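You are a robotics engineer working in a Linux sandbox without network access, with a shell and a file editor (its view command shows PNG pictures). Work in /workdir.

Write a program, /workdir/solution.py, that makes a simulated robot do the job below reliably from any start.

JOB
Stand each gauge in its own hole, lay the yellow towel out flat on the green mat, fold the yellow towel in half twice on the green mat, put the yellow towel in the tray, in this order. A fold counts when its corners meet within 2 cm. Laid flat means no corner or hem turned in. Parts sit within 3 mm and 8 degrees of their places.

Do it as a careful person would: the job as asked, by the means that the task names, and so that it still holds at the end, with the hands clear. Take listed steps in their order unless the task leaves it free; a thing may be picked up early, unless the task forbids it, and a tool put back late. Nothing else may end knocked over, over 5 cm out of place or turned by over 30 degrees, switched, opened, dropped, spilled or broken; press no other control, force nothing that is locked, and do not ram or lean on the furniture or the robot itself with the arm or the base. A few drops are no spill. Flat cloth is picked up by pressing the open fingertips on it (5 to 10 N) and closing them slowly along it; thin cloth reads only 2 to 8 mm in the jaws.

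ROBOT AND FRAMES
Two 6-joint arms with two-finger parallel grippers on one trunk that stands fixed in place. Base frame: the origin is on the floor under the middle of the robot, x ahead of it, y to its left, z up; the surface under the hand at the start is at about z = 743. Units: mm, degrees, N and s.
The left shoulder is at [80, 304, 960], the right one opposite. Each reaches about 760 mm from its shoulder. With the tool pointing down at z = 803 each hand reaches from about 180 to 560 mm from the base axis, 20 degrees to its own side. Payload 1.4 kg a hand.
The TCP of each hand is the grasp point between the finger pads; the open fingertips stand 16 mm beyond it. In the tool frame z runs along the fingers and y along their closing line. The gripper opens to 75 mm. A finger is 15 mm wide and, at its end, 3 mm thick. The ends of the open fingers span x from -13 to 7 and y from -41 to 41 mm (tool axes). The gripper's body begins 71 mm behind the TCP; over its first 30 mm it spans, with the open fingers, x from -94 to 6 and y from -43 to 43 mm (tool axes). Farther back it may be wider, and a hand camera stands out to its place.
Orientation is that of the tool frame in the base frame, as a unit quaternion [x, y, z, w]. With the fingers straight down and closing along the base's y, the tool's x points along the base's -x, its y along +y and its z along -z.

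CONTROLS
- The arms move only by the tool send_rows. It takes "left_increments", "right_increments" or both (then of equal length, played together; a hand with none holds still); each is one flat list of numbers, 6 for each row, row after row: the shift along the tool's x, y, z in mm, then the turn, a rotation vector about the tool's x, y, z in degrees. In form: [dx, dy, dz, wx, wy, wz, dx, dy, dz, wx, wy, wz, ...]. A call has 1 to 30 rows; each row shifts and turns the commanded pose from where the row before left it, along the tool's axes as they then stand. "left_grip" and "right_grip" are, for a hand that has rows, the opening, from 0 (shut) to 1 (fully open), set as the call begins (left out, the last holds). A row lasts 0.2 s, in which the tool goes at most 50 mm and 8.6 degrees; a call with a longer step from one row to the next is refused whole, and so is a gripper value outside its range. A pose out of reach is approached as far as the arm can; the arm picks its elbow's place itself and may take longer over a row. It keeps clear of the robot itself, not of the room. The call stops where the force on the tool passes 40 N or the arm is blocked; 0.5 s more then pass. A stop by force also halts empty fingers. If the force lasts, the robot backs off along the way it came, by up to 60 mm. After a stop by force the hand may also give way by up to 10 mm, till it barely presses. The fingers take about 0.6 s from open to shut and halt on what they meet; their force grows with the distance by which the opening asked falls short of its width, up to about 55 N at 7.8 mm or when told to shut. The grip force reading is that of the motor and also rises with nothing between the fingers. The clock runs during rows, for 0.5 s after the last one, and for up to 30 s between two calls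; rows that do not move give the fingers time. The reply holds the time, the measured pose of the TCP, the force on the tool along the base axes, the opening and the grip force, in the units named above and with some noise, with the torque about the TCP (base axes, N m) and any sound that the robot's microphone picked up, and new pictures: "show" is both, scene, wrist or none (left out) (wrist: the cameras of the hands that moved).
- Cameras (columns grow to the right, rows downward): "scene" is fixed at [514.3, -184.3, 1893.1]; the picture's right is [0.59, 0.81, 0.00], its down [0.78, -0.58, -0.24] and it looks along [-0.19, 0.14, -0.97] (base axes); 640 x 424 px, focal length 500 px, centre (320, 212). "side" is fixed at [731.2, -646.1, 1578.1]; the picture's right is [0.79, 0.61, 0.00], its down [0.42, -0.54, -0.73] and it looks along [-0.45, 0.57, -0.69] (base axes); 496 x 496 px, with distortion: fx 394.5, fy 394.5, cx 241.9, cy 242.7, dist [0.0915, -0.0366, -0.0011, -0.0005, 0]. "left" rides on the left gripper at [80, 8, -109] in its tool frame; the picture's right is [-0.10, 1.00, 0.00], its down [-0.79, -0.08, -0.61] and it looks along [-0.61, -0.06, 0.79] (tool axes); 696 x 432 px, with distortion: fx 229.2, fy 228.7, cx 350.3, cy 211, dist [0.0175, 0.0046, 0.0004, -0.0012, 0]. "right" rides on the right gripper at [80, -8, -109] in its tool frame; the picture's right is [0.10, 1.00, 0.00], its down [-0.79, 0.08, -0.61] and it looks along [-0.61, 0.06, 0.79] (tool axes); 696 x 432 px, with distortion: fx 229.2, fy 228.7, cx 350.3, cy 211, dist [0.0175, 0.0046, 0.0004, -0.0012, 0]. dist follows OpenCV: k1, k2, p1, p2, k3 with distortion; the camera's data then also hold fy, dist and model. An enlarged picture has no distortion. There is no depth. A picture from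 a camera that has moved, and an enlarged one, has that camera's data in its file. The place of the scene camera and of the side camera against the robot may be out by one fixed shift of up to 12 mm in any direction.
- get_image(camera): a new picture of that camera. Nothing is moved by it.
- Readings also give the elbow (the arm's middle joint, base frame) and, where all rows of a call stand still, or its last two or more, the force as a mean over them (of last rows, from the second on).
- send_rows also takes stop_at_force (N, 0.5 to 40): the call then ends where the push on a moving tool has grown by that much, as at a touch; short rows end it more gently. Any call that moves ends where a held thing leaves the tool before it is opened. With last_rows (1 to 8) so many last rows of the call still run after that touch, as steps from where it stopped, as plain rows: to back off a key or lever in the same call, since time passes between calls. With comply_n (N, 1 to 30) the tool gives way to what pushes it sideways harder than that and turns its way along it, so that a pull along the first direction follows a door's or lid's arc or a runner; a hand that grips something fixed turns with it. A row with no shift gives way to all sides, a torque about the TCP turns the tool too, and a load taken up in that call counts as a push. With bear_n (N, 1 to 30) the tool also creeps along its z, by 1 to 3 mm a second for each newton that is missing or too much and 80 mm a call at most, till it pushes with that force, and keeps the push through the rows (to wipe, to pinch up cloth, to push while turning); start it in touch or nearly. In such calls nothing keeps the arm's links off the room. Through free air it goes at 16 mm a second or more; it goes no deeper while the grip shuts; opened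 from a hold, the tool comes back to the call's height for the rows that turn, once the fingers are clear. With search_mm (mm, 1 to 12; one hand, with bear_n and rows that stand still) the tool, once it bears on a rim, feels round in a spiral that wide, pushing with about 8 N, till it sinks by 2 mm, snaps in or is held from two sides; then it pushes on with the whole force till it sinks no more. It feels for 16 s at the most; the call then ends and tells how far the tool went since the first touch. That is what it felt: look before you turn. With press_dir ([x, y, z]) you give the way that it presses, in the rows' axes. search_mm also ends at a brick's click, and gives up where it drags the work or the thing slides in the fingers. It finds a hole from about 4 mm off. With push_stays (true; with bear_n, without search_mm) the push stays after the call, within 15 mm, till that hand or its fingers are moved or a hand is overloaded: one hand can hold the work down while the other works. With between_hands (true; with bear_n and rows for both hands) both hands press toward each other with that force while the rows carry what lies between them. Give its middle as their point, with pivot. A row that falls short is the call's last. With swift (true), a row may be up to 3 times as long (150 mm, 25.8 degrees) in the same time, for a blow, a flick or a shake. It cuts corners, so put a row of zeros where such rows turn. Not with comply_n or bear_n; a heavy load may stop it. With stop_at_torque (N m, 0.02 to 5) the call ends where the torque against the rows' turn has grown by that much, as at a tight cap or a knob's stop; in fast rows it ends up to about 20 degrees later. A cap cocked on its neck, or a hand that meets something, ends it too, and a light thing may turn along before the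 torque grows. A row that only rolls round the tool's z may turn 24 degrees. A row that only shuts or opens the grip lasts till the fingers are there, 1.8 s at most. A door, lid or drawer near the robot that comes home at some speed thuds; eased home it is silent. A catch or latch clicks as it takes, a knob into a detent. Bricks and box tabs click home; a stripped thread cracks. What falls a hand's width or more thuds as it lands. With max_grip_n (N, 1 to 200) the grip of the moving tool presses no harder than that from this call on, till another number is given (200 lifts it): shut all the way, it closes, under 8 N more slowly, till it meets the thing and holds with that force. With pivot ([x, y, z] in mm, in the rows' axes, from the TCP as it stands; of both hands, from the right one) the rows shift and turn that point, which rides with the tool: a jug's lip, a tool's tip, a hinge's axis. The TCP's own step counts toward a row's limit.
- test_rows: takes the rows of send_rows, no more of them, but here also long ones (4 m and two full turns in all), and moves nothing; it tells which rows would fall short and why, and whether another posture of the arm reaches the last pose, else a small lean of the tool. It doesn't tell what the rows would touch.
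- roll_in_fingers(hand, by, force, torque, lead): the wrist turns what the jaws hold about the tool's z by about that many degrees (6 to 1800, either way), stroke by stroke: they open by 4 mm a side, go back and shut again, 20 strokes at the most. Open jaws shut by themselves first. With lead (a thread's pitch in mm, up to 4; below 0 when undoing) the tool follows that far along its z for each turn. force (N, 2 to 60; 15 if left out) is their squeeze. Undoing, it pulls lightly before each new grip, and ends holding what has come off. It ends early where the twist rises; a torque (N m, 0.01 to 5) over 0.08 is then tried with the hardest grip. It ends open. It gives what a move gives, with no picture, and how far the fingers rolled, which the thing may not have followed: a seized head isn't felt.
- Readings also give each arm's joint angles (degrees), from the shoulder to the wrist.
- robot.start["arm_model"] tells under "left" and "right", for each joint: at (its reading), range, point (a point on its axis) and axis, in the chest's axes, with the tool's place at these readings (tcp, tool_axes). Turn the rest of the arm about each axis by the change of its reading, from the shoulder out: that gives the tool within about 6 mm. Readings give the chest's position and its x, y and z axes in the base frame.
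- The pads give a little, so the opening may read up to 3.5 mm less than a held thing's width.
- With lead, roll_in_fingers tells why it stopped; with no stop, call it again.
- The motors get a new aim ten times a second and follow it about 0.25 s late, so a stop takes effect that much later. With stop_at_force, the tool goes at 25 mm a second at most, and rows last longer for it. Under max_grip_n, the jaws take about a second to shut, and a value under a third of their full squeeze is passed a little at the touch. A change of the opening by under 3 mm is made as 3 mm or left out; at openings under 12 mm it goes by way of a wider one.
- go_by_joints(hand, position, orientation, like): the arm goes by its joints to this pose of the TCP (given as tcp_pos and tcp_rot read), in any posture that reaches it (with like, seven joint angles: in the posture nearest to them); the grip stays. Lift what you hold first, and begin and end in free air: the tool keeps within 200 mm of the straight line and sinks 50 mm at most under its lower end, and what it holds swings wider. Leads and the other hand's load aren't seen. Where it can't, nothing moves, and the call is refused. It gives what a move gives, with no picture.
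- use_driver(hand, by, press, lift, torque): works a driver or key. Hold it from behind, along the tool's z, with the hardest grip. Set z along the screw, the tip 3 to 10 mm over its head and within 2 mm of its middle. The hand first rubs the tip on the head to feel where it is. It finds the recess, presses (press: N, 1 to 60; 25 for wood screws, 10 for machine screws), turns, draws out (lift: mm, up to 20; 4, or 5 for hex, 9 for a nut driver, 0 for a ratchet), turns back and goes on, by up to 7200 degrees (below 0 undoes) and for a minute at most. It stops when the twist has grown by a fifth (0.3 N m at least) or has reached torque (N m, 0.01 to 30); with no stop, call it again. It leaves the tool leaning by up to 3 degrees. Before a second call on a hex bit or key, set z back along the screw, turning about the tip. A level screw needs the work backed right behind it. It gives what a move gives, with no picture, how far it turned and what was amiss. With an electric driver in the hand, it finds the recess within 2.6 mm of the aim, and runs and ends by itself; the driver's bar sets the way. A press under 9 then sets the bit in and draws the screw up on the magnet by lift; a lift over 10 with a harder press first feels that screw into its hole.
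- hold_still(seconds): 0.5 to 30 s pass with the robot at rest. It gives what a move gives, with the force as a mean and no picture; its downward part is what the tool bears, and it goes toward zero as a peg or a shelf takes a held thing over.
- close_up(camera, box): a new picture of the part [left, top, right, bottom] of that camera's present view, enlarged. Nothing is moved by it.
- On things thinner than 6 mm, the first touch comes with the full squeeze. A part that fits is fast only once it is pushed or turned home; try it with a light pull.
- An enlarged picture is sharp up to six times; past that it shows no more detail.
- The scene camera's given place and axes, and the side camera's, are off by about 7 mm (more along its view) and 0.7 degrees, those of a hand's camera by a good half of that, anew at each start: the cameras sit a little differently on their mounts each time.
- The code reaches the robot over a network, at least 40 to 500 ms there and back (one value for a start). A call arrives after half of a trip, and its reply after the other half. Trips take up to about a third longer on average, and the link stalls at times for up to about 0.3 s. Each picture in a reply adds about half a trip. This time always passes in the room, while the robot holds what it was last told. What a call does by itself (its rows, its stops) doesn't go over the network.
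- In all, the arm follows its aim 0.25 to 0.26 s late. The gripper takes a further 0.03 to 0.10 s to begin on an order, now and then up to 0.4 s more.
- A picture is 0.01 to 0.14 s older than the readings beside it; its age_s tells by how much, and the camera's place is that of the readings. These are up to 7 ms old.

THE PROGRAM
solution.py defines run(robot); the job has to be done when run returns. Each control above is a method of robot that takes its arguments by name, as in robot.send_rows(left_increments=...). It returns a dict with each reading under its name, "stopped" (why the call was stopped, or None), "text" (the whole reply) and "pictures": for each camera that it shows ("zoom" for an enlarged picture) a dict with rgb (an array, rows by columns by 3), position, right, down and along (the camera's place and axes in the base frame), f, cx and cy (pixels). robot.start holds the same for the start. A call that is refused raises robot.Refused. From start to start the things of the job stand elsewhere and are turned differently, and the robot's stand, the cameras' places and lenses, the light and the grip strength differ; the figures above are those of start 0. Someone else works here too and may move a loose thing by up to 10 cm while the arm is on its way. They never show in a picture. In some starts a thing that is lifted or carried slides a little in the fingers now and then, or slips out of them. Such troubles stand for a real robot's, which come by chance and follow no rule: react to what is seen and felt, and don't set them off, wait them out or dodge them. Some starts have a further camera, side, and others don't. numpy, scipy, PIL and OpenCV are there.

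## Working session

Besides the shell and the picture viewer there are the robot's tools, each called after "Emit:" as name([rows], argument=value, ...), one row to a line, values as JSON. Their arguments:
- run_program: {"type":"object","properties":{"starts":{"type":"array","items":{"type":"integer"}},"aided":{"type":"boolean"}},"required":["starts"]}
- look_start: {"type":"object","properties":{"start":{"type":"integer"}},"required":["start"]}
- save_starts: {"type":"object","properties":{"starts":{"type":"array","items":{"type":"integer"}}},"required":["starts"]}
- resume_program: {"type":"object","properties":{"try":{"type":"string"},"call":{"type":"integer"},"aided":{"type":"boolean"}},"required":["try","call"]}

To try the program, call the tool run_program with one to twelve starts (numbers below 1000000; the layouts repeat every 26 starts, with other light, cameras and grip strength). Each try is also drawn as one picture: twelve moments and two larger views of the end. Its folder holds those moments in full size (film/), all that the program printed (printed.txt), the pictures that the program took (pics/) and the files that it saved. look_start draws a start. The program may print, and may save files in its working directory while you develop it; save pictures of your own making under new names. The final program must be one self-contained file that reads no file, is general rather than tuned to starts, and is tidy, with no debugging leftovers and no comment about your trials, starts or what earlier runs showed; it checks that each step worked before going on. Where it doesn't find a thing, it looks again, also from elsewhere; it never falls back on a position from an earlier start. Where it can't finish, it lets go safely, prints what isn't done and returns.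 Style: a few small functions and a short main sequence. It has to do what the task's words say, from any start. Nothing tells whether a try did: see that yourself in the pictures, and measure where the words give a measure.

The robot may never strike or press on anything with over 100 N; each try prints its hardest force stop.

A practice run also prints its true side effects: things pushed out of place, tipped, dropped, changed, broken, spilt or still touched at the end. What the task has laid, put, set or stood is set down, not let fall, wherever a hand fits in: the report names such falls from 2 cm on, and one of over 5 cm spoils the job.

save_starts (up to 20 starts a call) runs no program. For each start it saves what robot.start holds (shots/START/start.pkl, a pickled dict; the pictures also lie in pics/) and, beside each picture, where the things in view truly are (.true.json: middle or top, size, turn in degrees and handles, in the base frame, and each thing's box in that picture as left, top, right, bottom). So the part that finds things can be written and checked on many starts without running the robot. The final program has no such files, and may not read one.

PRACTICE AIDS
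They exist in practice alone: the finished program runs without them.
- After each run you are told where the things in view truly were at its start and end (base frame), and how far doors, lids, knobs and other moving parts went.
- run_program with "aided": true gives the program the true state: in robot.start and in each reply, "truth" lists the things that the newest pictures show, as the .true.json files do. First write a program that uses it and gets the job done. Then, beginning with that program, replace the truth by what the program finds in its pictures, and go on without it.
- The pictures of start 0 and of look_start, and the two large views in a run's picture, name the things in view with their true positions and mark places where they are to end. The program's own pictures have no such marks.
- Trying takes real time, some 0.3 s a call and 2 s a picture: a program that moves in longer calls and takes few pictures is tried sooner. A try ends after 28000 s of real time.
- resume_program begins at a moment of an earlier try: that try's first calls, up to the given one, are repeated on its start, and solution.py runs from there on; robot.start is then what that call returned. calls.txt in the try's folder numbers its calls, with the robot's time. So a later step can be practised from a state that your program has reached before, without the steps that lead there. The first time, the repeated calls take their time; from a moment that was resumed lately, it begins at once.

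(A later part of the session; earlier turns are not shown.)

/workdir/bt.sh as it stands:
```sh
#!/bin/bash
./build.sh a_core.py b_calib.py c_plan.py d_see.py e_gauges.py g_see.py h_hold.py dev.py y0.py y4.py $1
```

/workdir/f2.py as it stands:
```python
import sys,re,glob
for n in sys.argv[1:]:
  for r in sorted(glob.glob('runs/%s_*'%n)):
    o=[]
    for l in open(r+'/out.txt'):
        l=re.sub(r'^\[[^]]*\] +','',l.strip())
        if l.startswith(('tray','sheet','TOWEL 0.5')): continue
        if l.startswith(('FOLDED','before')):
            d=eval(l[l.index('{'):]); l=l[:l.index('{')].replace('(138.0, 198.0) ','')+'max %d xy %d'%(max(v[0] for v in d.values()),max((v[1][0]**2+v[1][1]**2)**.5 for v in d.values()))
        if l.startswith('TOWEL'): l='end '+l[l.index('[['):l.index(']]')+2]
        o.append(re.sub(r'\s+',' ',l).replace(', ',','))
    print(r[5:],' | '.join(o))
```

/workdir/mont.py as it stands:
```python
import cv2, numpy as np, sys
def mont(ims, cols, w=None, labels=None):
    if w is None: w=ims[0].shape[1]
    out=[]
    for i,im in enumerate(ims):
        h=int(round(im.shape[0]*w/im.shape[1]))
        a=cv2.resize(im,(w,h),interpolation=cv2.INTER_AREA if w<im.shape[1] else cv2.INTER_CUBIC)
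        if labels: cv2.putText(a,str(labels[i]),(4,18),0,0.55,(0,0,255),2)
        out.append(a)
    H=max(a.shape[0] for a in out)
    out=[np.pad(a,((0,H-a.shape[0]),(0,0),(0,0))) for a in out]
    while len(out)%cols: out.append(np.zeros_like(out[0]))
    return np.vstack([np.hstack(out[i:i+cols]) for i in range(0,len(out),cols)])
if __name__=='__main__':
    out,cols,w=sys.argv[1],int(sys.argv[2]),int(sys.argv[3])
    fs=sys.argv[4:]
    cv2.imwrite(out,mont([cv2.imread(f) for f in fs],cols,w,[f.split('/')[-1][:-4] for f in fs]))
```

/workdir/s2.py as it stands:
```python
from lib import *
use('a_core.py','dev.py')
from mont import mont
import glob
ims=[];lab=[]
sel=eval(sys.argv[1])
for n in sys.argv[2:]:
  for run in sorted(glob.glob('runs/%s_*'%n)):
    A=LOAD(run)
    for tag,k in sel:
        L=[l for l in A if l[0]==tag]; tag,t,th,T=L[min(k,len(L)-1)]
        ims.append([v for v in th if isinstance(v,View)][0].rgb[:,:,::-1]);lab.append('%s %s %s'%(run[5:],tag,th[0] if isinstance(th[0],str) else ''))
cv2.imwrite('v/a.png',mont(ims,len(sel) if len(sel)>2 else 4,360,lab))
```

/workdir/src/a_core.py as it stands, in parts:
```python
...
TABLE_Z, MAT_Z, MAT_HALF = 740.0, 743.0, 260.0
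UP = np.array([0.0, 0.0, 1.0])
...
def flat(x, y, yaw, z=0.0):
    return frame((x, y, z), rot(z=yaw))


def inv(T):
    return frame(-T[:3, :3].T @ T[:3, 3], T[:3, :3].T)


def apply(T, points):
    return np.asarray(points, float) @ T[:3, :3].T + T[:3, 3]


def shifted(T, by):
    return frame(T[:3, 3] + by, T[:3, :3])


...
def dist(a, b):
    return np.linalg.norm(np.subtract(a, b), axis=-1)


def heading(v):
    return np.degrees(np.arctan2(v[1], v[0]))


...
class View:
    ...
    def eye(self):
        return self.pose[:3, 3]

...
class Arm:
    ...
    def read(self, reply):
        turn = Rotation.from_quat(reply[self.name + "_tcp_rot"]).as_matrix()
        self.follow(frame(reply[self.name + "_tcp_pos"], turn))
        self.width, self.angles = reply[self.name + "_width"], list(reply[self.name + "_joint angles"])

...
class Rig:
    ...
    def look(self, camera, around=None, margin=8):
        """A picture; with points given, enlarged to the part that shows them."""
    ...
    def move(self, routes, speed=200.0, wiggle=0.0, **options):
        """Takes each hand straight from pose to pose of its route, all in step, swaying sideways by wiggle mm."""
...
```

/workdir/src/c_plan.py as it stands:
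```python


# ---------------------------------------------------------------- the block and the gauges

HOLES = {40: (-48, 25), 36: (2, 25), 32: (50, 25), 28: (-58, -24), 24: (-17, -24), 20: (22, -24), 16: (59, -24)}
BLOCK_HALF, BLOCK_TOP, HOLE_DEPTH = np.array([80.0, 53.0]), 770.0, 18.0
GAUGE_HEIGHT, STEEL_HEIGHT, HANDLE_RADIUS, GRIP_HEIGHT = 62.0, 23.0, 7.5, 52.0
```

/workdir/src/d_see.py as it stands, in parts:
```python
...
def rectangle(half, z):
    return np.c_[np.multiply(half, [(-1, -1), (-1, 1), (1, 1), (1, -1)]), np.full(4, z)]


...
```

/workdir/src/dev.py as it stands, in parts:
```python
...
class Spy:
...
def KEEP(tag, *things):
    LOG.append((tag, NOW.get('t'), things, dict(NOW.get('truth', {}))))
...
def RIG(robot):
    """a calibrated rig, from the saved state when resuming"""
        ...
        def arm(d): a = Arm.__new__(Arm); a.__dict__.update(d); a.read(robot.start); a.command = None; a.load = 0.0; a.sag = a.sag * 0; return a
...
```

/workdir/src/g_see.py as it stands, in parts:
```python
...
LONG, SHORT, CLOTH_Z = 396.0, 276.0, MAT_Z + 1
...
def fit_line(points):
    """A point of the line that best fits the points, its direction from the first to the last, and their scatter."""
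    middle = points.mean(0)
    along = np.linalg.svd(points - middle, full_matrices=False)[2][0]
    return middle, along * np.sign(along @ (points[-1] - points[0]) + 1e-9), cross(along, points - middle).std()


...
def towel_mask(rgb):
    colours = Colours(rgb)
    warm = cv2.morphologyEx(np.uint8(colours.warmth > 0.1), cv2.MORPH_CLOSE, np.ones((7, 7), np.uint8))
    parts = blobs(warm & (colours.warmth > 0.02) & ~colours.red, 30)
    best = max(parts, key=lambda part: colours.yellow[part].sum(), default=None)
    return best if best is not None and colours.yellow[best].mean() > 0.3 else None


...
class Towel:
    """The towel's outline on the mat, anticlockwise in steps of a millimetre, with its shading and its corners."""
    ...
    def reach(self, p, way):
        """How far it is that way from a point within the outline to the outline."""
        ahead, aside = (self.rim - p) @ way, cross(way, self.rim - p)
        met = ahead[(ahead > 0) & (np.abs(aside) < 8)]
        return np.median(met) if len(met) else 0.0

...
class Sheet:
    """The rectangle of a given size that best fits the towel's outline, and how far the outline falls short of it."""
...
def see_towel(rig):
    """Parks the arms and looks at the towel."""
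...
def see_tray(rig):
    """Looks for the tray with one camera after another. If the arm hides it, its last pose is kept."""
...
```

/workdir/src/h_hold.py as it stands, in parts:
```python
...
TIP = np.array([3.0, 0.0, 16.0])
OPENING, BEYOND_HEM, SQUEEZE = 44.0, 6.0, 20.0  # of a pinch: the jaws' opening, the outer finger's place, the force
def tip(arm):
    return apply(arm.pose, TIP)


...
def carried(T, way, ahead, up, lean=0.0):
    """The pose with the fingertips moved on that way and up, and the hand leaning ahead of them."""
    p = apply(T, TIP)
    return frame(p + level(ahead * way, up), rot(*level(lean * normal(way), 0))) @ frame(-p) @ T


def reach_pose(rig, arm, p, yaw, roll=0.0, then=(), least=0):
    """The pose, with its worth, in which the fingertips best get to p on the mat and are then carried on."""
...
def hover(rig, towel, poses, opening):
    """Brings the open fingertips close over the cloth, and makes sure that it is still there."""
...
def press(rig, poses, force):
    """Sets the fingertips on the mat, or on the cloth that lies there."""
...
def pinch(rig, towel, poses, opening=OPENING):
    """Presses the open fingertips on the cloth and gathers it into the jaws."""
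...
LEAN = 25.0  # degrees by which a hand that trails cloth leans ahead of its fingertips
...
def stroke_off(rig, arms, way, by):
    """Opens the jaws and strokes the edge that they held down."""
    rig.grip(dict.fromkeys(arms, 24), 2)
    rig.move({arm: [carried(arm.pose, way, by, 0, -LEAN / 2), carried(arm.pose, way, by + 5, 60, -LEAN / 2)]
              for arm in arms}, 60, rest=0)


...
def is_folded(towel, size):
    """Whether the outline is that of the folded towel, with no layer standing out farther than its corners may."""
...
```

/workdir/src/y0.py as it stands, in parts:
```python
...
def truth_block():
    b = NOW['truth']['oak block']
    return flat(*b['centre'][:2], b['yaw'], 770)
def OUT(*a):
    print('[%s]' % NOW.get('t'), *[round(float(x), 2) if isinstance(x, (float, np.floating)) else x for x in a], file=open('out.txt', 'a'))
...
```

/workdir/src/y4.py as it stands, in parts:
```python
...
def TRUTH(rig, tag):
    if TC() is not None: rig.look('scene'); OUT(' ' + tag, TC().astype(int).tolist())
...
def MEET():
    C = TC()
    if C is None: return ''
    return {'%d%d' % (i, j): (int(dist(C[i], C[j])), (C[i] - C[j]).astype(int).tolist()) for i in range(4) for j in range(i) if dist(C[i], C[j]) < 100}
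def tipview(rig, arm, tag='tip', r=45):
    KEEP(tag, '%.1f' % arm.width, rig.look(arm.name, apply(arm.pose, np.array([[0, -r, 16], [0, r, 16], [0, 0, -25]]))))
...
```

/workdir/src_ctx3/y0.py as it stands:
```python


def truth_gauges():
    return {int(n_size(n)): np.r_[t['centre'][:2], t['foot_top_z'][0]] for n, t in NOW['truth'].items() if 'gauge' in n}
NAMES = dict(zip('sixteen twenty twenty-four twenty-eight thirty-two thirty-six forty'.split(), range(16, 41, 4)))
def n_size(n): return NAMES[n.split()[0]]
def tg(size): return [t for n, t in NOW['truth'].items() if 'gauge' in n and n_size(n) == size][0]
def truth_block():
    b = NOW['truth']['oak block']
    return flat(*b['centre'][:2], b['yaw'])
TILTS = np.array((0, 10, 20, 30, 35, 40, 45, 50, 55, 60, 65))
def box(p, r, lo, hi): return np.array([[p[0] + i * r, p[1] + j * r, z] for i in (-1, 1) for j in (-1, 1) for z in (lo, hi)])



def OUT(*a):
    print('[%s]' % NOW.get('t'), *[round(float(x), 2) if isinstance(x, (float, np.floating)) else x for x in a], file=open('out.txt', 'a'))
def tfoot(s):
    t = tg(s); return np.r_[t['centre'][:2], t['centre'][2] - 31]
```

View /workdir/v/a.png

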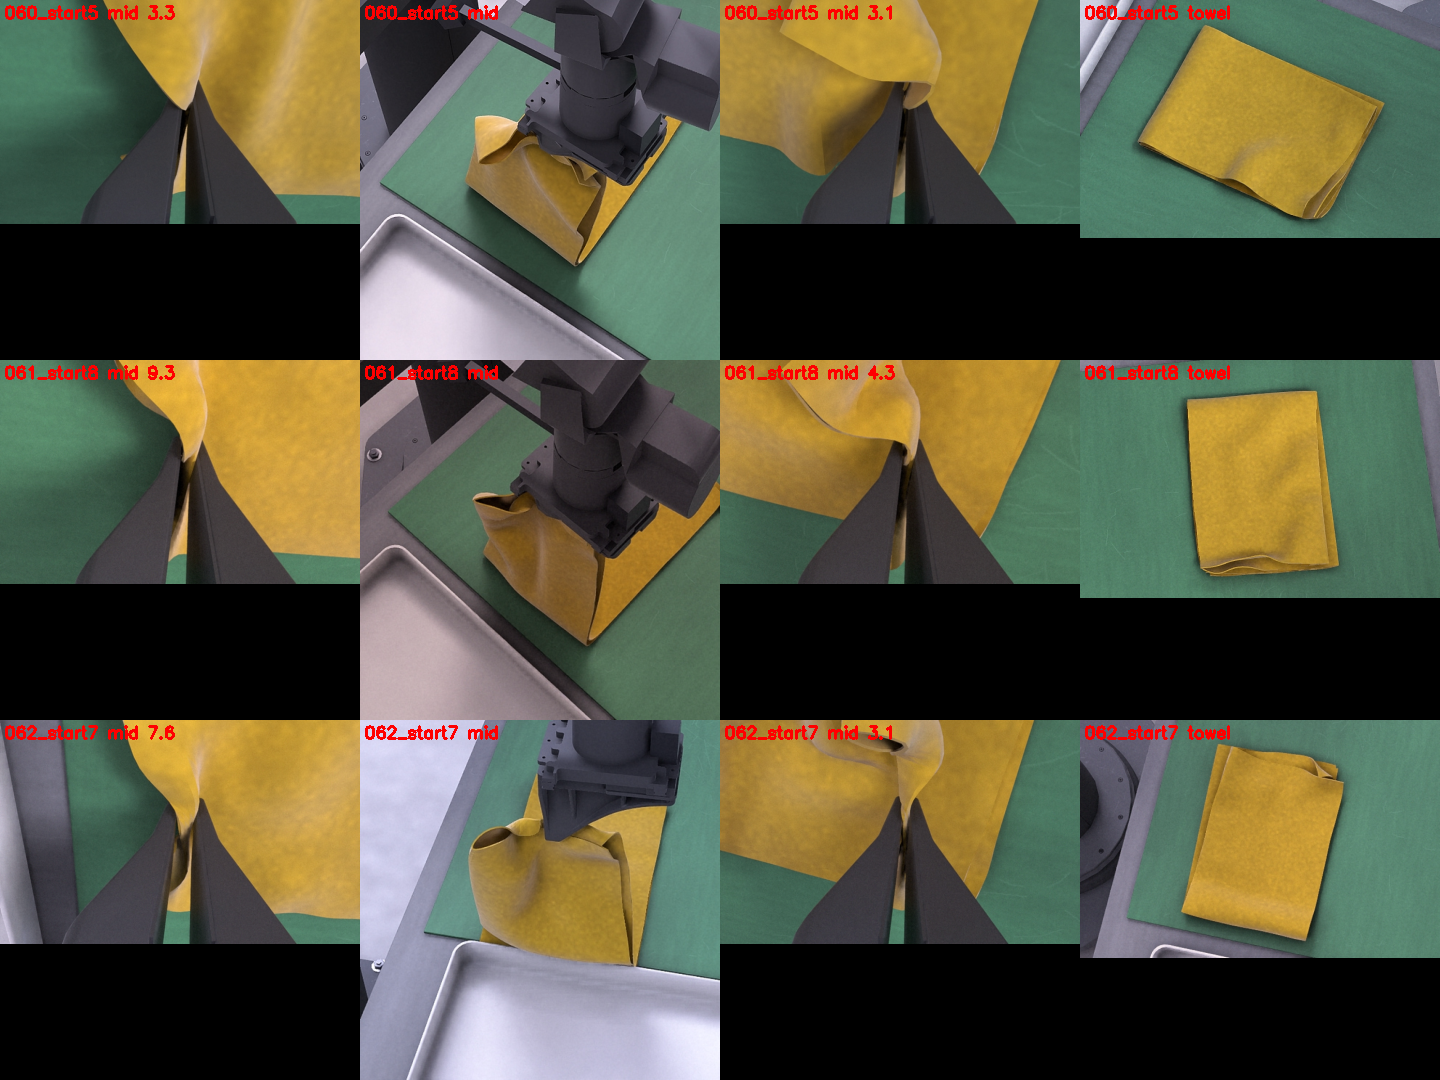

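```bash
cd /workdir && cat > src/z12.py <<'E'

def POP():
    L = open('/workdir/queue.txt').read().splitlines(); open('/workdir/queue.txt', 'w').write('\n'.join(L[1:]))
    OUT('PARAMS', L[0]); return eval('dict(%s)' % L[0])
def snap(rig, arm, tag, side=0):
    TRUTH(rig, tag); OUT('   w', arm.width); tipview(rig, arm, 'mid', 70)
    if side: KEEP('mid', rig.look('side' if 'side' in rig.fixed else 'scene', tip(arm) + np.array([(a, b, c) for a in (-80, 80) for b in (-80, 80) for c in (-side, 20)])))

def see_corner(rig, arm, guess):
    """The pose of the strip's far corner on its open side, as the hand's camera sees it near the guess."""
    view = rig.look(arm.name, apply(guess, rectangle((70, 100), CLOTH_Z) - (0, 30, 0)))
    mask = towel_mask(view.rgb); KEEP('corner', view)
    if mask is not None:
        towel = Towel(arm.name, view, mask)
        for corner in sorted(towel.corners, key=lambda corner: dist(corner.at, guess[:2, 3]))[:1]:
            _, along, scatter = fit_line(np.roll(towel.rim, -corner.index, axis=0)[-90:-20])
            at = corner.at + (view.eye[:2] - corner.at) * 6 / (view.eye[2] - CLOTH_Z)
            OUT('corner', at - guess[:2, 3], heading(along) - 90, scatter, at)
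            if dist(at, guess[:2, 3]) < 70 and along @ guess[:2, 1] > 0.94:
                return flat(*at, heading(along) - 90)
    return guess

def main(robot):
    P = POP(); rig = RIG(robot); rig.block = truth_block(); rig.tray = None
    see_tray(rig); towel = see_towel(rig); arm = rig.right
    sheet = Sheet(towel, (SHORT / 2, LONG)); OUT('before', MEET())
    opening, beyond, lean, side = P.get('opening', 50), P.get('beyond', 10), P.get("lean", 15), P.get('side', 42)
    taken = opening - beyond
    out, way = sheet.axes
    p = sheet.middle - (LONG / 2 - 25) * way
    p = p + (towel.reach(p, out) - side) * out
    p = p - (towel.reach(p, -way) - taken) * way
    flap, short = LONG / 2 - taken, P.get('short', 15)
    course = [(-flap - 10, flap - 15, lean / 2), (-flap + 25, flap - 25 - short, lean), (-45 - short, 45, lean), (-15 - short, 25, lean), (P.get('extra', 5), P.get('low', 10), lean)]
    end = max(rig.mat[1] - MAT_HALF + 215, -40) - taken - p[1]
    worth, T = reach_pose(rig, arm, p, heading(way) - 90, -3.0, then=[(way, end + ahead, up, l) for ahead, up, l in course])
    OUT('plan', worth, int(np.degrees(np.arccos(-T[2, 2]))))
    U = carried(T, way, -opening / 2, 0)
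    hover(rig, towel, {arm: U}, opening); press(rig, {arm: U}, P.get('force', 7.0)); off = tip(arm) - apply(U, TIP)
    rig.move({arm: [carried(T, way, P.get('lead', 6), -2)]}, P.get('speed', 40), pressing=True, grips={arm: 0}, max_grip_n=SQUEEZE, rest=5)
    arm.load = 0
    snap(rig, arm, 'pinched')
    corner = flat(*(p + (end + taken + off[:2] @ way) * way + (side - off[:2] @ out) * out), sheet.yaw)
    hand = inv(corner) @ carried(T, way, end, 0)
    def route(steps): return [carried(corner @ hand, corner[:2, 1], *step) for step in steps]
    rig.move({arm: [shifted(T, 12 * UP)] + route([(taken - 318, 150, 0), course[0]])}, 100)
    corner = see_corner(rig, arm, corner); snap(rig, arm, 'apex', 180)
    rig.move({arm: route(course[1:3])}, 80)
    corner = see_corner(rig, arm, corner)
    rig.move({arm: route(course[3:])}, 60); snap(rig, arm, 'laid', 20)
    stroke_off(rig, [arm], corner[:2, 1], taken + 10)
    is_folded(see_towel(rig), (SHORT / 2, LONG / 2))
E
./bt.sh z12.py; cat > queue.txt <<'E'
side=42
side=42
side=42
E
```

```text
(no output)
```

Emit:
resume_program(try="054_start5", call=90, aided=true)

```text
start 5: the program ran to its end; ended at 232 s after 32 calls; force stops 0; side effects: none; picture: runs/063_start5/film.png
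truly, at the start (base frame, mm): oak block middle [611.0, 345.0, 755.0], turned 42.0 degrees; sixteen millimetre gauge middle [448.0, 433.0, 771.0], turned -42.0 degrees; twenty millimetre gauge middle [328.0, 221.0, 771.0], turned 70.0 degrees; twenty-four millimetre gauge middle [300.0, 270.0, 771.0], turned -142.0 degrees; twenty-eight millimetre gauge middle [396.0, 407.0, 771.0], turned -97.0 degrees; thirty-two millimetre gauge middle [401.0, 265.0, 771.0], turned -100.0 degrees; thirty-six millimetre gauge middle [371.0, 339.0, 771.0], turned 86.0 degrees; forty millimetre gauge middle [374.0, 499.0, 771.0], turned -69.0 degrees; yellow towel middle [331.0, -192.0, 763.0], its own corners [[317.0, -240.0, 744.0], [427.0, -219.0, 773.0], [438.0, -172.0, 744.0], [235.0, -97.0, 743.0]], 27% lying open; green mat top [505.0, -50.0, 743.0], turned -90.0 degrees; tray top [420.0, -435.0, 744.0], turned -90.0 degrees; tray middle [420.0, -435.0, 755.0], turned -90.0 degrees
truly, at the end (base frame, mm): oak block middle [611.0, 345.0, 755.0], turned 42.0 degrees; sixteen millimetre gauge middle [448.0, 433.0, 771.0], turned -42.0 degrees; twenty millimetre gauge middle [328.0, 221.0, 771.0], turned 70.0 degrees; twenty-four millimetre gauge middle [300.0, 270.0, 771.0], turned -142.0 degrees; twenty-eight millimetre gauge middle [396.0, 407.0, 771.0], turned -97.0 degrees; thirty-two millimetre gauge middle [401.0, 265.0, 771.0], turned -100.0 degrees; thirty-six millimetre gauge middle [371.0, 339.0, 771.0], turned 86.0 degrees; forty millimetre gauge middle [374.0, 499.0, 771.0], turned -69.0 degrees; yellow towel middle [411.0, -143.0, 747.0], its own corners [[477.0, -83.0, 749.0], [470.0, -62.0, 760.0], [474.0, -50.0, 751.0], [472.0, -46.0, 752.0]], 26% lying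 open; green mat top [505.0, -50.0, 743.0], turned -90.0 degrees; tray top [420.0, -435.0, 744.0], turned -90.0 degrees; tray middle [420.0, -435.0, 755.0], turned -90.0 degrees
real 90 cpu 1
```

Emit:
resume_program(try="054_start8", call=102, aided=true)

```text
start 8: the program ran to its end; ended at 244 s after 32 calls; force stops 0; side effects: none; picture: runs/064_start8/film.png
truly, at the start (base frame, mm): oak block middle [532.0, 297.0, 755.0], turned -72.0 degrees; sixteen millimetre gauge middle [416.0, 358.0, 771.0], turned -154.0 degrees; twenty millimetre gauge middle [356.0, 326.0, 771.0], turned -8.0 degrees; twenty-four millimetre gauge middle [359.0, 259.0, 771.0], turned -20.0 degrees; twenty-eight millimetre gauge middle [295.0, 363.0, 771.0], turned 137.0 degrees; thirty-two millimetre gauge middle [416.0, 302.0, 771.0], turned 71.0 degrees; thirty-six millimetre gauge middle [380.0, 416.0, 771.0], turned 33.0 degrees; forty millimetre gauge middle [601.0, 451.0, 771.0], turned -25.0 degrees; yellow towel middle [364.0, -148.0, 764.0], its own corners [[345.0, -200.0, 744.0], [413.0, -244.0, 757.0], [444.0, -191.0, 744.0], [337.0, 3.0, 744.0]], 27% lying open; green mat top [505.0, -50.0, 743.0], turned -90.0 degrees; tray top [420.0, -435.0, 744.0], turned -90.0 degrees
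truly, at the end (base frame, mm): oak block middle [532.0, 297.0, 755.0], turned -72.0 degrees; sixteen millimetre gauge middle [416.0, 358.0, 771.0], turned -154.0 degrees; twenty millimetre gauge middle [356.0, 326.0, 771.0], turned -8.0 degrees; twenty-four millimetre gauge middle [359.0, 259.0, 771.0], turned -20.0 degrees; twenty-eight millimetre gauge middle [295.0, 363.0, 771.0], turned 137.0 degrees; thirty-two millimetre gauge middle [416.0, 302.0, 771.0], turned 71.0 degrees; thirty-six millimetre gauge middle [380.0, 416.0, 771.0], turned 33.0 degrees; forty millimetre gauge middle [601.0, 451.0, 771.0], turned -25.0 degrees; yellow towel middle [435.0, -133.0, 747.0], its own corners [[500.0, -38.0, 769.0], [501.0, -39.0, 759.0], [500.0, -56.0, 746.0], [496.0, -53.0, 745.0]], 27% lying open; green mat top [505.0, -50.0, 743.0], turned -90.0 degrees; tray top [420.0, -435.0, 744.0], turned -90.0 degrees; tray middle [420.0, -435.0, 755.0], turned -90.0 degrees
real 90 cpu 1
```

Emit:
resume_program(try="054_start7", call=121, aided=true)

```text
start 7: the program ran to its end; ended at 272 s after 32 calls; force stops 0; side effects: none; picture: runs/065_start7/film.png
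truly, at the start (base frame, mm): oak block middle [613.0, 405.0, 755.0], turned 13.0 degrees; sixteen millimetre gauge middle [356.0, 399.0, 771.0], turned 4.0 degrees; twenty millimetre gauge middle [457.0, 529.0, 771.0], turned -146.0 degrees; twenty-four millimetre gauge middle [474.0, 462.0, 771.0], turned 29.0 degrees; twenty-eight millimetre gauge middle [400.0, 371.0, 771.0], turned 151.0 degrees; thirty-two millimetre gauge middle [360.0, 500.0, 771.0], turned -91.0 degrees; thirty-six millimetre gauge middle [525.0, 589.0, 771.0], turned 156.0 degrees; forty millimetre gauge middle [330.0, 564.0, 771.0], turned -46.0 degrees; yellow towel middle [376.0, -97.0, 762.0], its own corners [[378.0, -144.0, 744.0], [473.0, -140.0, 744.0], [461.0, -54.0, 744.0], [324.0, 23.0, 744.0]], 31% lying open; green mat top [555.0, 50.0, 743.0], turned -90.0 degrees; tray top [470.0, -335.0, 744.0], turned -90.0 degrees
truly, at the end (base frame, mm): oak block middle [613.0, 405.0, 755.0], turned 13.0 degrees; sixteen millimetre gauge middle [356.0, 399.0, 771.0], turned 4.0 degrees; twenty millimetre gauge middle [457.0, 529.0, 771.0], turned -146.0 degrees; twenty-four millimetre gauge middle [474.0, 462.0, 771.0], turned 29.0 degrees; twenty-eight millimetre gauge middle [400.0, 371.0, 771.0], turned 151.0 degrees; thirty-two millimetre gauge middle [360.0, 500.0, 771.0], turned -91.0 degrees; thirty-six millimetre gauge middle [525.0, 589.0, 771.0], turned 156.0 degrees; forty millimetre gauge middle [330.0, 564.0, 771.0], turned -46.0 degrees; yellow towel middle [406.0, -106.0, 748.0], its own corners [[460.0, -30.0, 758.0], [457.0, -26.0, 770.0], [466.0, -12.0, 750.0], [464.0, -10.0, 749.0]], 25% lying open; green mat top [555.0, 50.0, 743.0], turned -90.0 degrees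; tray top [470.0, -335.0, 744.0], turned -90.0 degrees; tray middle [470.0, -335.0, 755.0], turned -90.0 degrees
real 105 cpu 1
```

```bash
cd /workdir && python3 f2.py 063 064 065; python3 s2.py "[('mid',0),('mid',2),('mid',3),('towel',-1)]" 063 064 065
```

```text
063_start5 PARAMS side=42 | before max 4 xy 4 | plan 6.0 3 | pinched [[456,-185,747],[447,-186,749],[463,169,753],[460,172,753]] | w 2.6 | corner [ 9. -11.4] 0.6 0.19 [474.1 -52.2] | apex [[445,-248,859],[448,-249,891],[475,-52,753],[470,-48,753]] | w 2.6 | corner [3.1 3.8] 0.49 0.23 [477.2 -48.3] | laid [[457,-113,754],[463,-85,757],[475,-52,753],[470,-48,753]] | w 2.6 | end [[477,-83,749],[470,-62,760],[474,-50,751],[472,-46,752]] | FOLDED [ 3. -0.2 4. 6.5] max 37 xy 37
064_start8 PARAMS side=42 | before max 7 xy 7 | plan 6.0 3 | pinched [[451,-210,754],[463,-189,757],[460,163,755],[457,165,751]] | w 5.6 | corner [ 33.6 -18.6] -1.65 0.18 [500.4 -57.5] | apex [[457,-263,891],[467,-247,898],[500,-61,754],[495,-56,752]] | w 5.0 | corner [2.4 1.7] -2.04 0.39 [502.8 -55.8] | laid [[488,-104,762],[497,-91,765],[497,-59,756],[494,-56,753]] | w 5.3 | end [[500,-38,769],[501,-39,759],[500,-56,746],[496,-53,745]] | FOLDED [3.2 5.1 8.1 7.4] max 29 xy 18
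065_start7 PARAMS side=42 | before max 4 xy 4 | plan 5.5 5 | pinched [[458,-176,744],[466,-162,746],[458,198,754],[454,200,753]] | w 2.7 | corner [ -1.7 -17.5] 1.64 0.37 [468.5 -11.4] | apex [[455,-222,884],[466,-204,882],[466,-15,754],[462,-12,753]] | w 2.7 | corner [3.9 2.5] 1.12 0.55 [472.3 -8.9] | laid [[447,-59,770],[461,-53,752],[466,-13,754],[462,-11,753]] | w 2.7 | end [[460,-30,758],[457,-26,770],[466,-12,750],[464,-10,749]] | FOLDED [3.1 2.3 1.8 1.7] max 27 xy 20
```

View /workdir/v/a.png

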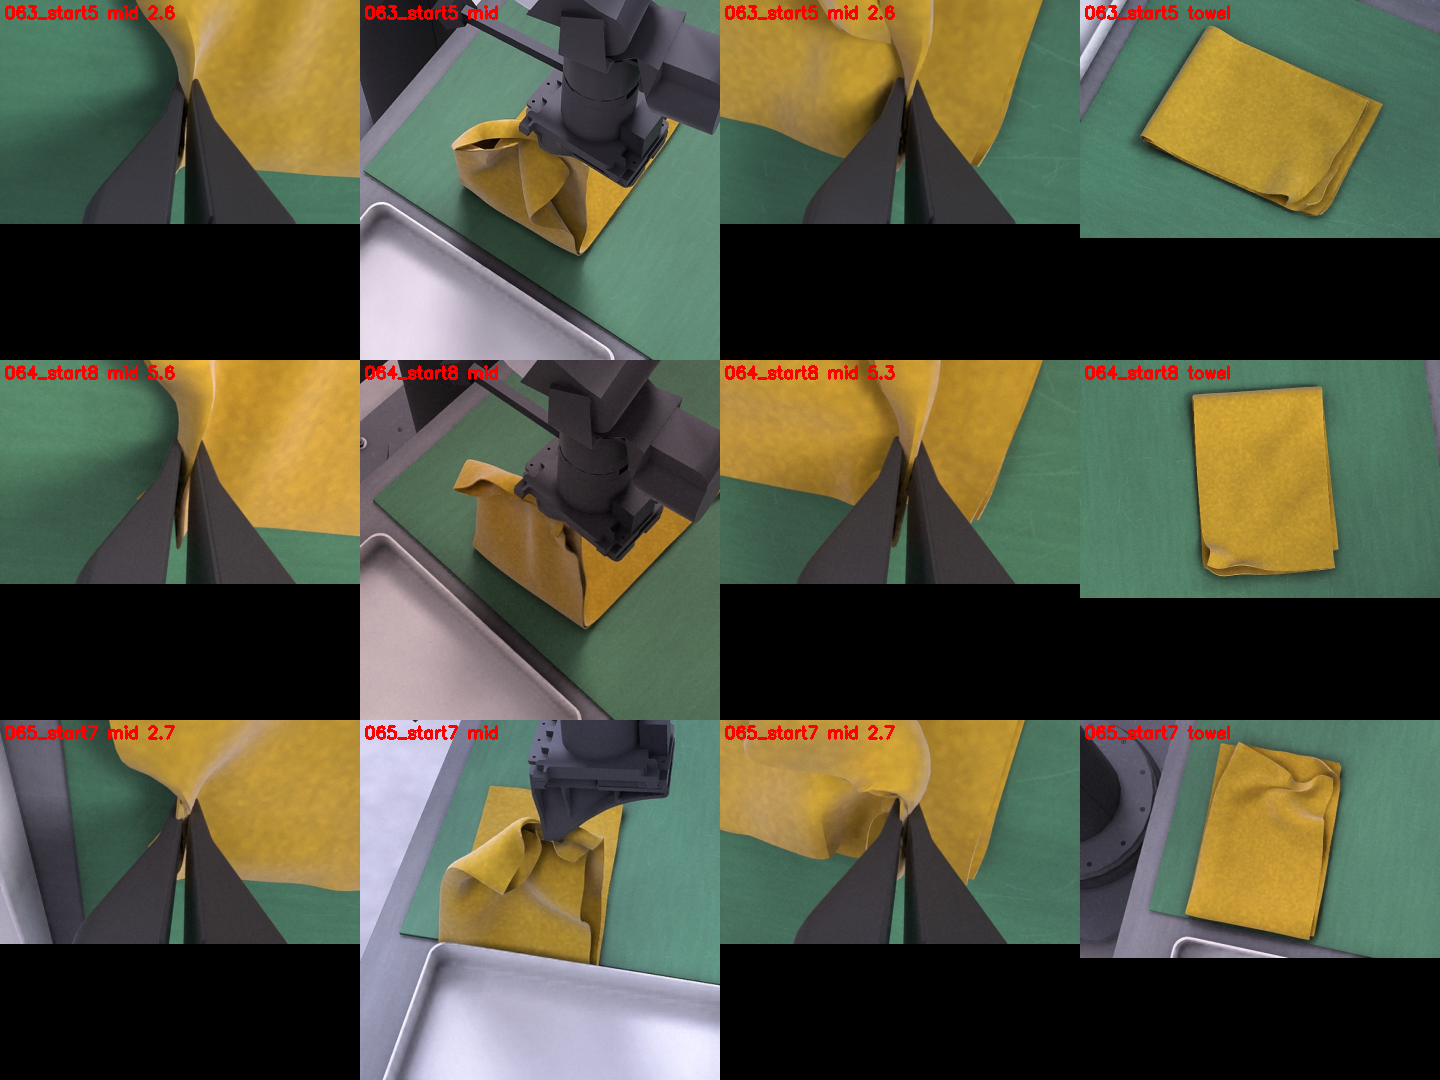

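```bash
cd /workdir && for r in 062_start7 063_start5 064_start8 065_start7; do tail -3 runs/$r/calls.txt | tr '\n' ';'; echo; done; cat > src/z13.py <<'E'

def POP():
    L = open('/workdir/queue.txt').read().splitlines(); open('/workdir/queue.txt', 'w').write('\n'.join(L[1:]))
    OUT('PARAMS', L[0]); return eval('dict(%s)' % L[0])
def snap(rig, arm, tag, side=0):
    TRUTH(rig, tag); OUT('   w', arm.width); tipview(rig, arm, 'mid', 70)
    if side: KEEP('mid', rig.look('side' if 'side' in rig.fixed else 'scene', tip(arm) + np.array([(a, b, c) for a in (-80, 80) for b in (-80, 80) for c in (-side, 20)])))

def main(robot):
    P = POP(); rig = RIG(robot); rig.block = truth_block(); rig.tray = None
    see_tray(rig); towel = see_towel(rig); arm = rig.right
    sheet = Sheet(towel, (SHORT / 2, LONG / 2)); OUT('before', MEET())
    opening, beyond = P.get('opening', 44), P.get('beyond', 10)
    inward = sheet.axes[1]; hang = LONG / 2 - opening / 2 - 5
    p = sheet.middle - (towel.reach(sheet.middle, -inward) - opening / 2 + beyond) * inward
    course = [(0, 15, 0), (-30, 80, 0), (-0.7 * hang, hang, 0), (-hang - 30, hang + 30, 0), (-hang - 50, hang + 20, 0), (-hang - 30, hang - 3, 0), (-hang + 18, hang - 20, LEAN / 2), (0, 11, LEAN)]
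    worth, T = reach_pose(rig, arm, p, heading(inward) - 90, -3.0, then=[(-inward, *s) for s in course[2:]], least=P.get('tilt', 0))
    OUT('plan', worth, int(np.degrees(np.arccos(-T[2, 2]))))
    pinch(rig, towel, {arm: T}, opening); snap(rig, arm, 'pinched')
    route = [carried(T, -inward, *s) for s in course]
    rig.move({arm: route[:4]}, 100, rest=4); snap(rig, arm, 'hanging', 200)
    rig.move({arm: route[4:]}, 70)
    stroke_off(rig, [arm], -inward, 25)
    is_folded(see_towel(rig), (SHORT / 2, LONG / 2))
E
./bt.sh z13.py; cat > queue.txt <<'E'
opening=44
opening=44
opening=44
opening=44
E
```

```text
151 271.0 s send_rows;152 271.2 s close_up;153 271.4 s close_up;
120 231.4 s send_rows;121 231.6 s close_up;122 231.9 s close_up;
132 243.6 s send_rows;133 243.6 s close_up;134 243.7 s close_up;
151 271.3 s send_rows;152 271.5 s close_up;153 271.7 s close_up;
```

Emit:
resume_program(try="063_start5", call=120, aided=true)

```text
start 5: the program ran to its end; ended at 276 s after 27 calls; force stops 0; side effects: none; picture: runs/066_start5/film.png
truly, at the start (base frame, mm): oak block middle [611.0, 345.0, 755.0], turned 42.0 degrees; sixteen millimetre gauge middle [448.0, 433.0, 771.0], turned -42.0 degrees; twenty millimetre gauge middle [328.0, 221.0, 771.0], turned 70.0 degrees; twenty-four millimetre gauge middle [300.0, 270.0, 771.0], turned -142.0 degrees; twenty-eight millimetre gauge middle [396.0, 407.0, 771.0], turned -97.0 degrees; thirty-two millimetre gauge middle [401.0, 265.0, 771.0], turned -100.0 degrees; thirty-six millimetre gauge middle [371.0, 339.0, 771.0], turned 86.0 degrees; forty millimetre gauge middle [374.0, 499.0, 771.0], turned -69.0 degrees; yellow towel middle [331.0, -192.0, 763.0], its own corners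 [[317.0, -240.0, 744.0], [427.0, -219.0, 773.0], [438.0, -172.0, 744.0], [235.0, -97.0, 743.0]], 27% lying open; green mat top [505.0, -50.0, 743.0], turned -90.0 degrees; tray top [420.0, -435.0, 744.0], turned -90.0 degrees; tray middle [420.0, -435.0, 755.0], turned -90.0 degrees
truly, at the end (base frame, mm): oak block middle [611.0, 345.0, 755.0], turned 42.0 degrees; sixteen millimetre gauge middle [448.0, 433.0, 771.0], turned -42.0 degrees; twenty millimetre gauge middle [328.0, 221.0, 771.0], turned 70.0 degrees; twenty-four millimetre gauge middle [300.0, 270.0, 771.0], turned -142.0 degrees; twenty-eight millimetre gauge middle [396.0, 407.0, 771.0], turned -97.0 degrees; thirty-two millimetre gauge middle [401.0, 265.0, 771.0], turned -100.0 degrees; thirty-six millimetre gauge middle [371.0, 339.0, 771.0], turned 86.0 degrees; forty millimetre gauge middle [374.0, 499.0, 771.0], turned -69.0 degrees; yellow towel middle [400.0, -154.0, 749.0], its own corners [[454.0, -84.0, 772.0], [427.0, -64.0, 774.0], [459.0, -70.0, 744.0], [450.0, -90.0, 750.0]], 26% lying open; green mat top [505.0, -50.0, 743.0], turned -90.0 degrees; tray top [420.0, -435.0, 744.0], turned -90.0 degrees; tray middle [420.0, -435.0, 755.0], turned -90.0 degrees
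real 98 cpu 1
```

Emit:
resume_program(try="064_start8", call=132, aided=true)

```text
start 8: the program ran to its end; ended at 282 s after 26 calls; force stops 0; side effects: none; picture: runs/067_start8/film.png
truly, at the start (base frame, mm): oak block middle [532.0, 297.0, 755.0], turned -72.0 degrees; sixteen millimetre gauge middle [416.0, 358.0, 771.0], turned -154.0 degrees; twenty millimetre gauge middle [356.0, 326.0, 771.0], turned -8.0 degrees; twenty-four millimetre gauge middle [359.0, 259.0, 771.0], turned -20.0 degrees; twenty-eight millimetre gauge middle [295.0, 363.0, 771.0], turned 137.0 degrees; thirty-two millimetre gauge middle [416.0, 302.0, 771.0], turned 71.0 degrees; thirty-six millimetre gauge middle [380.0, 416.0, 771.0], turned 33.0 degrees; forty millimetre gauge middle [601.0, 451.0, 771.0], turned -25.0 degrees; yellow towel middle [364.0, -148.0, 764.0], its own corners [[345.0, -200.0, 744.0], [413.0, -244.0, 757.0], [444.0, -191.0, 744.0], [337.0, 3.0, 744.0]], 27% lying open; green mat top [505.0, -50.0, 743.0], turned -90.0 degrees; tray top [420.0, -435.0, 744.0], turned -90.0 degrees
truly, at the end (base frame, mm): oak block middle [532.0, 297.0, 755.0], turned -72.0 degrees; sixteen millimetre gauge middle [416.0, 358.0, 771.0], turned -154.0 degrees; twenty millimetre gauge middle [356.0, 326.0, 771.0], turned -8.0 degrees; twenty-four millimetre gauge middle [359.0, 259.0, 771.0], turned -20.0 degrees; twenty-eight millimetre gauge middle [295.0, 363.0, 771.0], turned 137.0 degrees; thirty-two millimetre gauge middle [416.0, 302.0, 771.0], turned 71.0 degrees; thirty-six millimetre gauge middle [380.0, 416.0, 771.0], turned 33.0 degrees; forty millimetre gauge middle [601.0, 451.0, 771.0], turned -25.0 degrees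; yellow towel middle [430.0, -138.0, 747.0], its own corners [[496.0, -48.0, 769.0], [492.0, -50.0, 764.0], [485.0, -46.0, 747.0], [483.0, -47.0, 745.0]], 27% lying open; green mat top [505.0, -50.0, 743.0], turned -90.0 degrees; tray top [420.0, -435.0, 744.0], turned -90.0 degrees; tray middle [420.0, -435.0, 755.0], turned -90.0 degrees
real 92 cpu 1
```

Emit:
resume_program(try="065_start7", call=151, aided=true)

```text
start 7: the program ran to its end; ended at 314 s after 27 calls; force stops 0; side effects: none; picture: runs/068_start7/film.png
truly, at the start (base frame, mm): oak block middle [613.0, 405.0, 755.0], turned 13.0 degrees; sixteen millimetre gauge middle [356.0, 399.0, 771.0], turned 4.0 degrees; twenty millimetre gauge middle [457.0, 529.0, 771.0], turned -146.0 degrees; twenty-four millimetre gauge middle [474.0, 462.0, 771.0], turned 29.0 degrees; twenty-eight millimetre gauge middle [400.0, 371.0, 771.0], turned 151.0 degrees; thirty-two millimetre gauge middle [360.0, 500.0, 771.0], turned -91.0 degrees; thirty-six millimetre gauge middle [525.0, 589.0, 771.0], turned 156.0 degrees; forty millimetre gauge middle [330.0, 564.0, 771.0], turned -46.0 degrees; yellow towel middle [376.0, -97.0, 762.0], its own corners [[378.0, -144.0, 744.0], [473.0, -140.0, 744.0], [461.0, -54.0, 744.0], [324.0, 23.0, 744.0]], 31% lying open; green mat top [555.0, 50.0, 743.0], turned -90.0 degrees; tray top [470.0, -335.0, 744.0], turned -90.0 degrees
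truly, at the end (base frame, mm): oak block middle [613.0, 405.0, 755.0], turned 13.0 degrees; sixteen millimetre gauge middle [356.0, 399.0, 771.0], turned 4.0 degrees; twenty millimetre gauge middle [457.0, 529.0, 771.0], turned -146.0 degrees; twenty-four millimetre gauge middle [474.0, 462.0, 771.0], turned 29.0 degrees; twenty-eight millimetre gauge middle [400.0, 371.0, 771.0], turned 151.0 degrees; thirty-two millimetre gauge middle [360.0, 500.0, 771.0], turned -91.0 degrees; thirty-six millimetre gauge middle [525.0, 589.0, 771.0], turned 156.0 degrees; forty millimetre gauge middle [330.0, 564.0, 771.0], turned -46.0 degrees; yellow towel middle [406.0, -96.0, 755.0], its own corners [[497.0, -43.0, 744.0], [426.0, 12.0, 752.0], [419.0, -58.0, 744.0], [471.0, -19.0, 754.0]], 27% lying open; green mat top [555.0, 50.0, 743.0], turned -90.0 degrees; tray top [472.0, -344.0, 744.0], turned -88.0 degrees; tray middle [472.0, -344.0, 755.0], turned -88.0 degrees
real 92 cpu 1
```

```bash
cd /workdir && python3 f2.py 066 067 068; python3 s2.py "[('mid',0),('mid',1),('mid',2),('towel',-1)]" 066 067 068
```

```text
066_start5 PARAMS opening=44 | end [[477,-83,749],[470,-62,760],[474,-50,751],[472,-46,752]] | before max 37 xy 37 | plan 5.0 10 | pinch right 10.3 [-0.6 -0.5] [0.9 3.5 0.5] tilt 10 | pinched [[481,-89,747],[465,-67,761],[473,-51,752],[471,-48,753]] | w 10.3 | hanging [[455,-45,788],[434,-31,763],[461,-56,746],[455,-58,746]] | w 2.9 | end [[454,-84,772],[427,-64,774],[459,-70,744],[450,-90,750]] | FOLDED [-0.8 0.9 15.3 -0.7] max 44 xy 34
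067_start8 PARAMS opening=44 | end [[500,-38,769],[501,-39,759],[500,-56,746],[496,-53,745]] | before max 29 xy 18 | plan 4.5 15 | pinch right 13.9 [-0.6 -0.8] [1.1 4.8 0.3] tilt 15 | pinched [[499,-45,771],[499,-42,762],[499,-57,746],[496,-54,746]] | w 13.9 | hanging [[501,-1,767],[498,-7,767],[486,-21,759],[481,-27,761]] | w 5.0 | end [[496,-48,769],[492,-50,764],[485,-46,747],[483,-47,745]] | FOLDED [ 0.6 11. 4.6 3.7] max 27 xy 13
068_start7 PARAMS opening=44 | end [[460,-30,758],[457,-26,770],[466,-12,750],[464,-10,749]] | before max 27 xy 20 | plan -18.72 5 | pinch right 13.4 [-0.3 -1.5] [0.3 8.5 0.4] tilt 5 | pinched [[461,-30,757],[456,-27,770],[465,-13,750],[464,-11,750]] | w 13.4 | hanging [[491,45,789],[442,6,747],[432,-43,744],[481,9,761]] | w 12.3 | end [[497,-43,744],[426,12,752],[419,-58,744],[471,-19,754]] | FOLDED [-10.8 21.5 9.1 -11.3] max 90 xy 89
```

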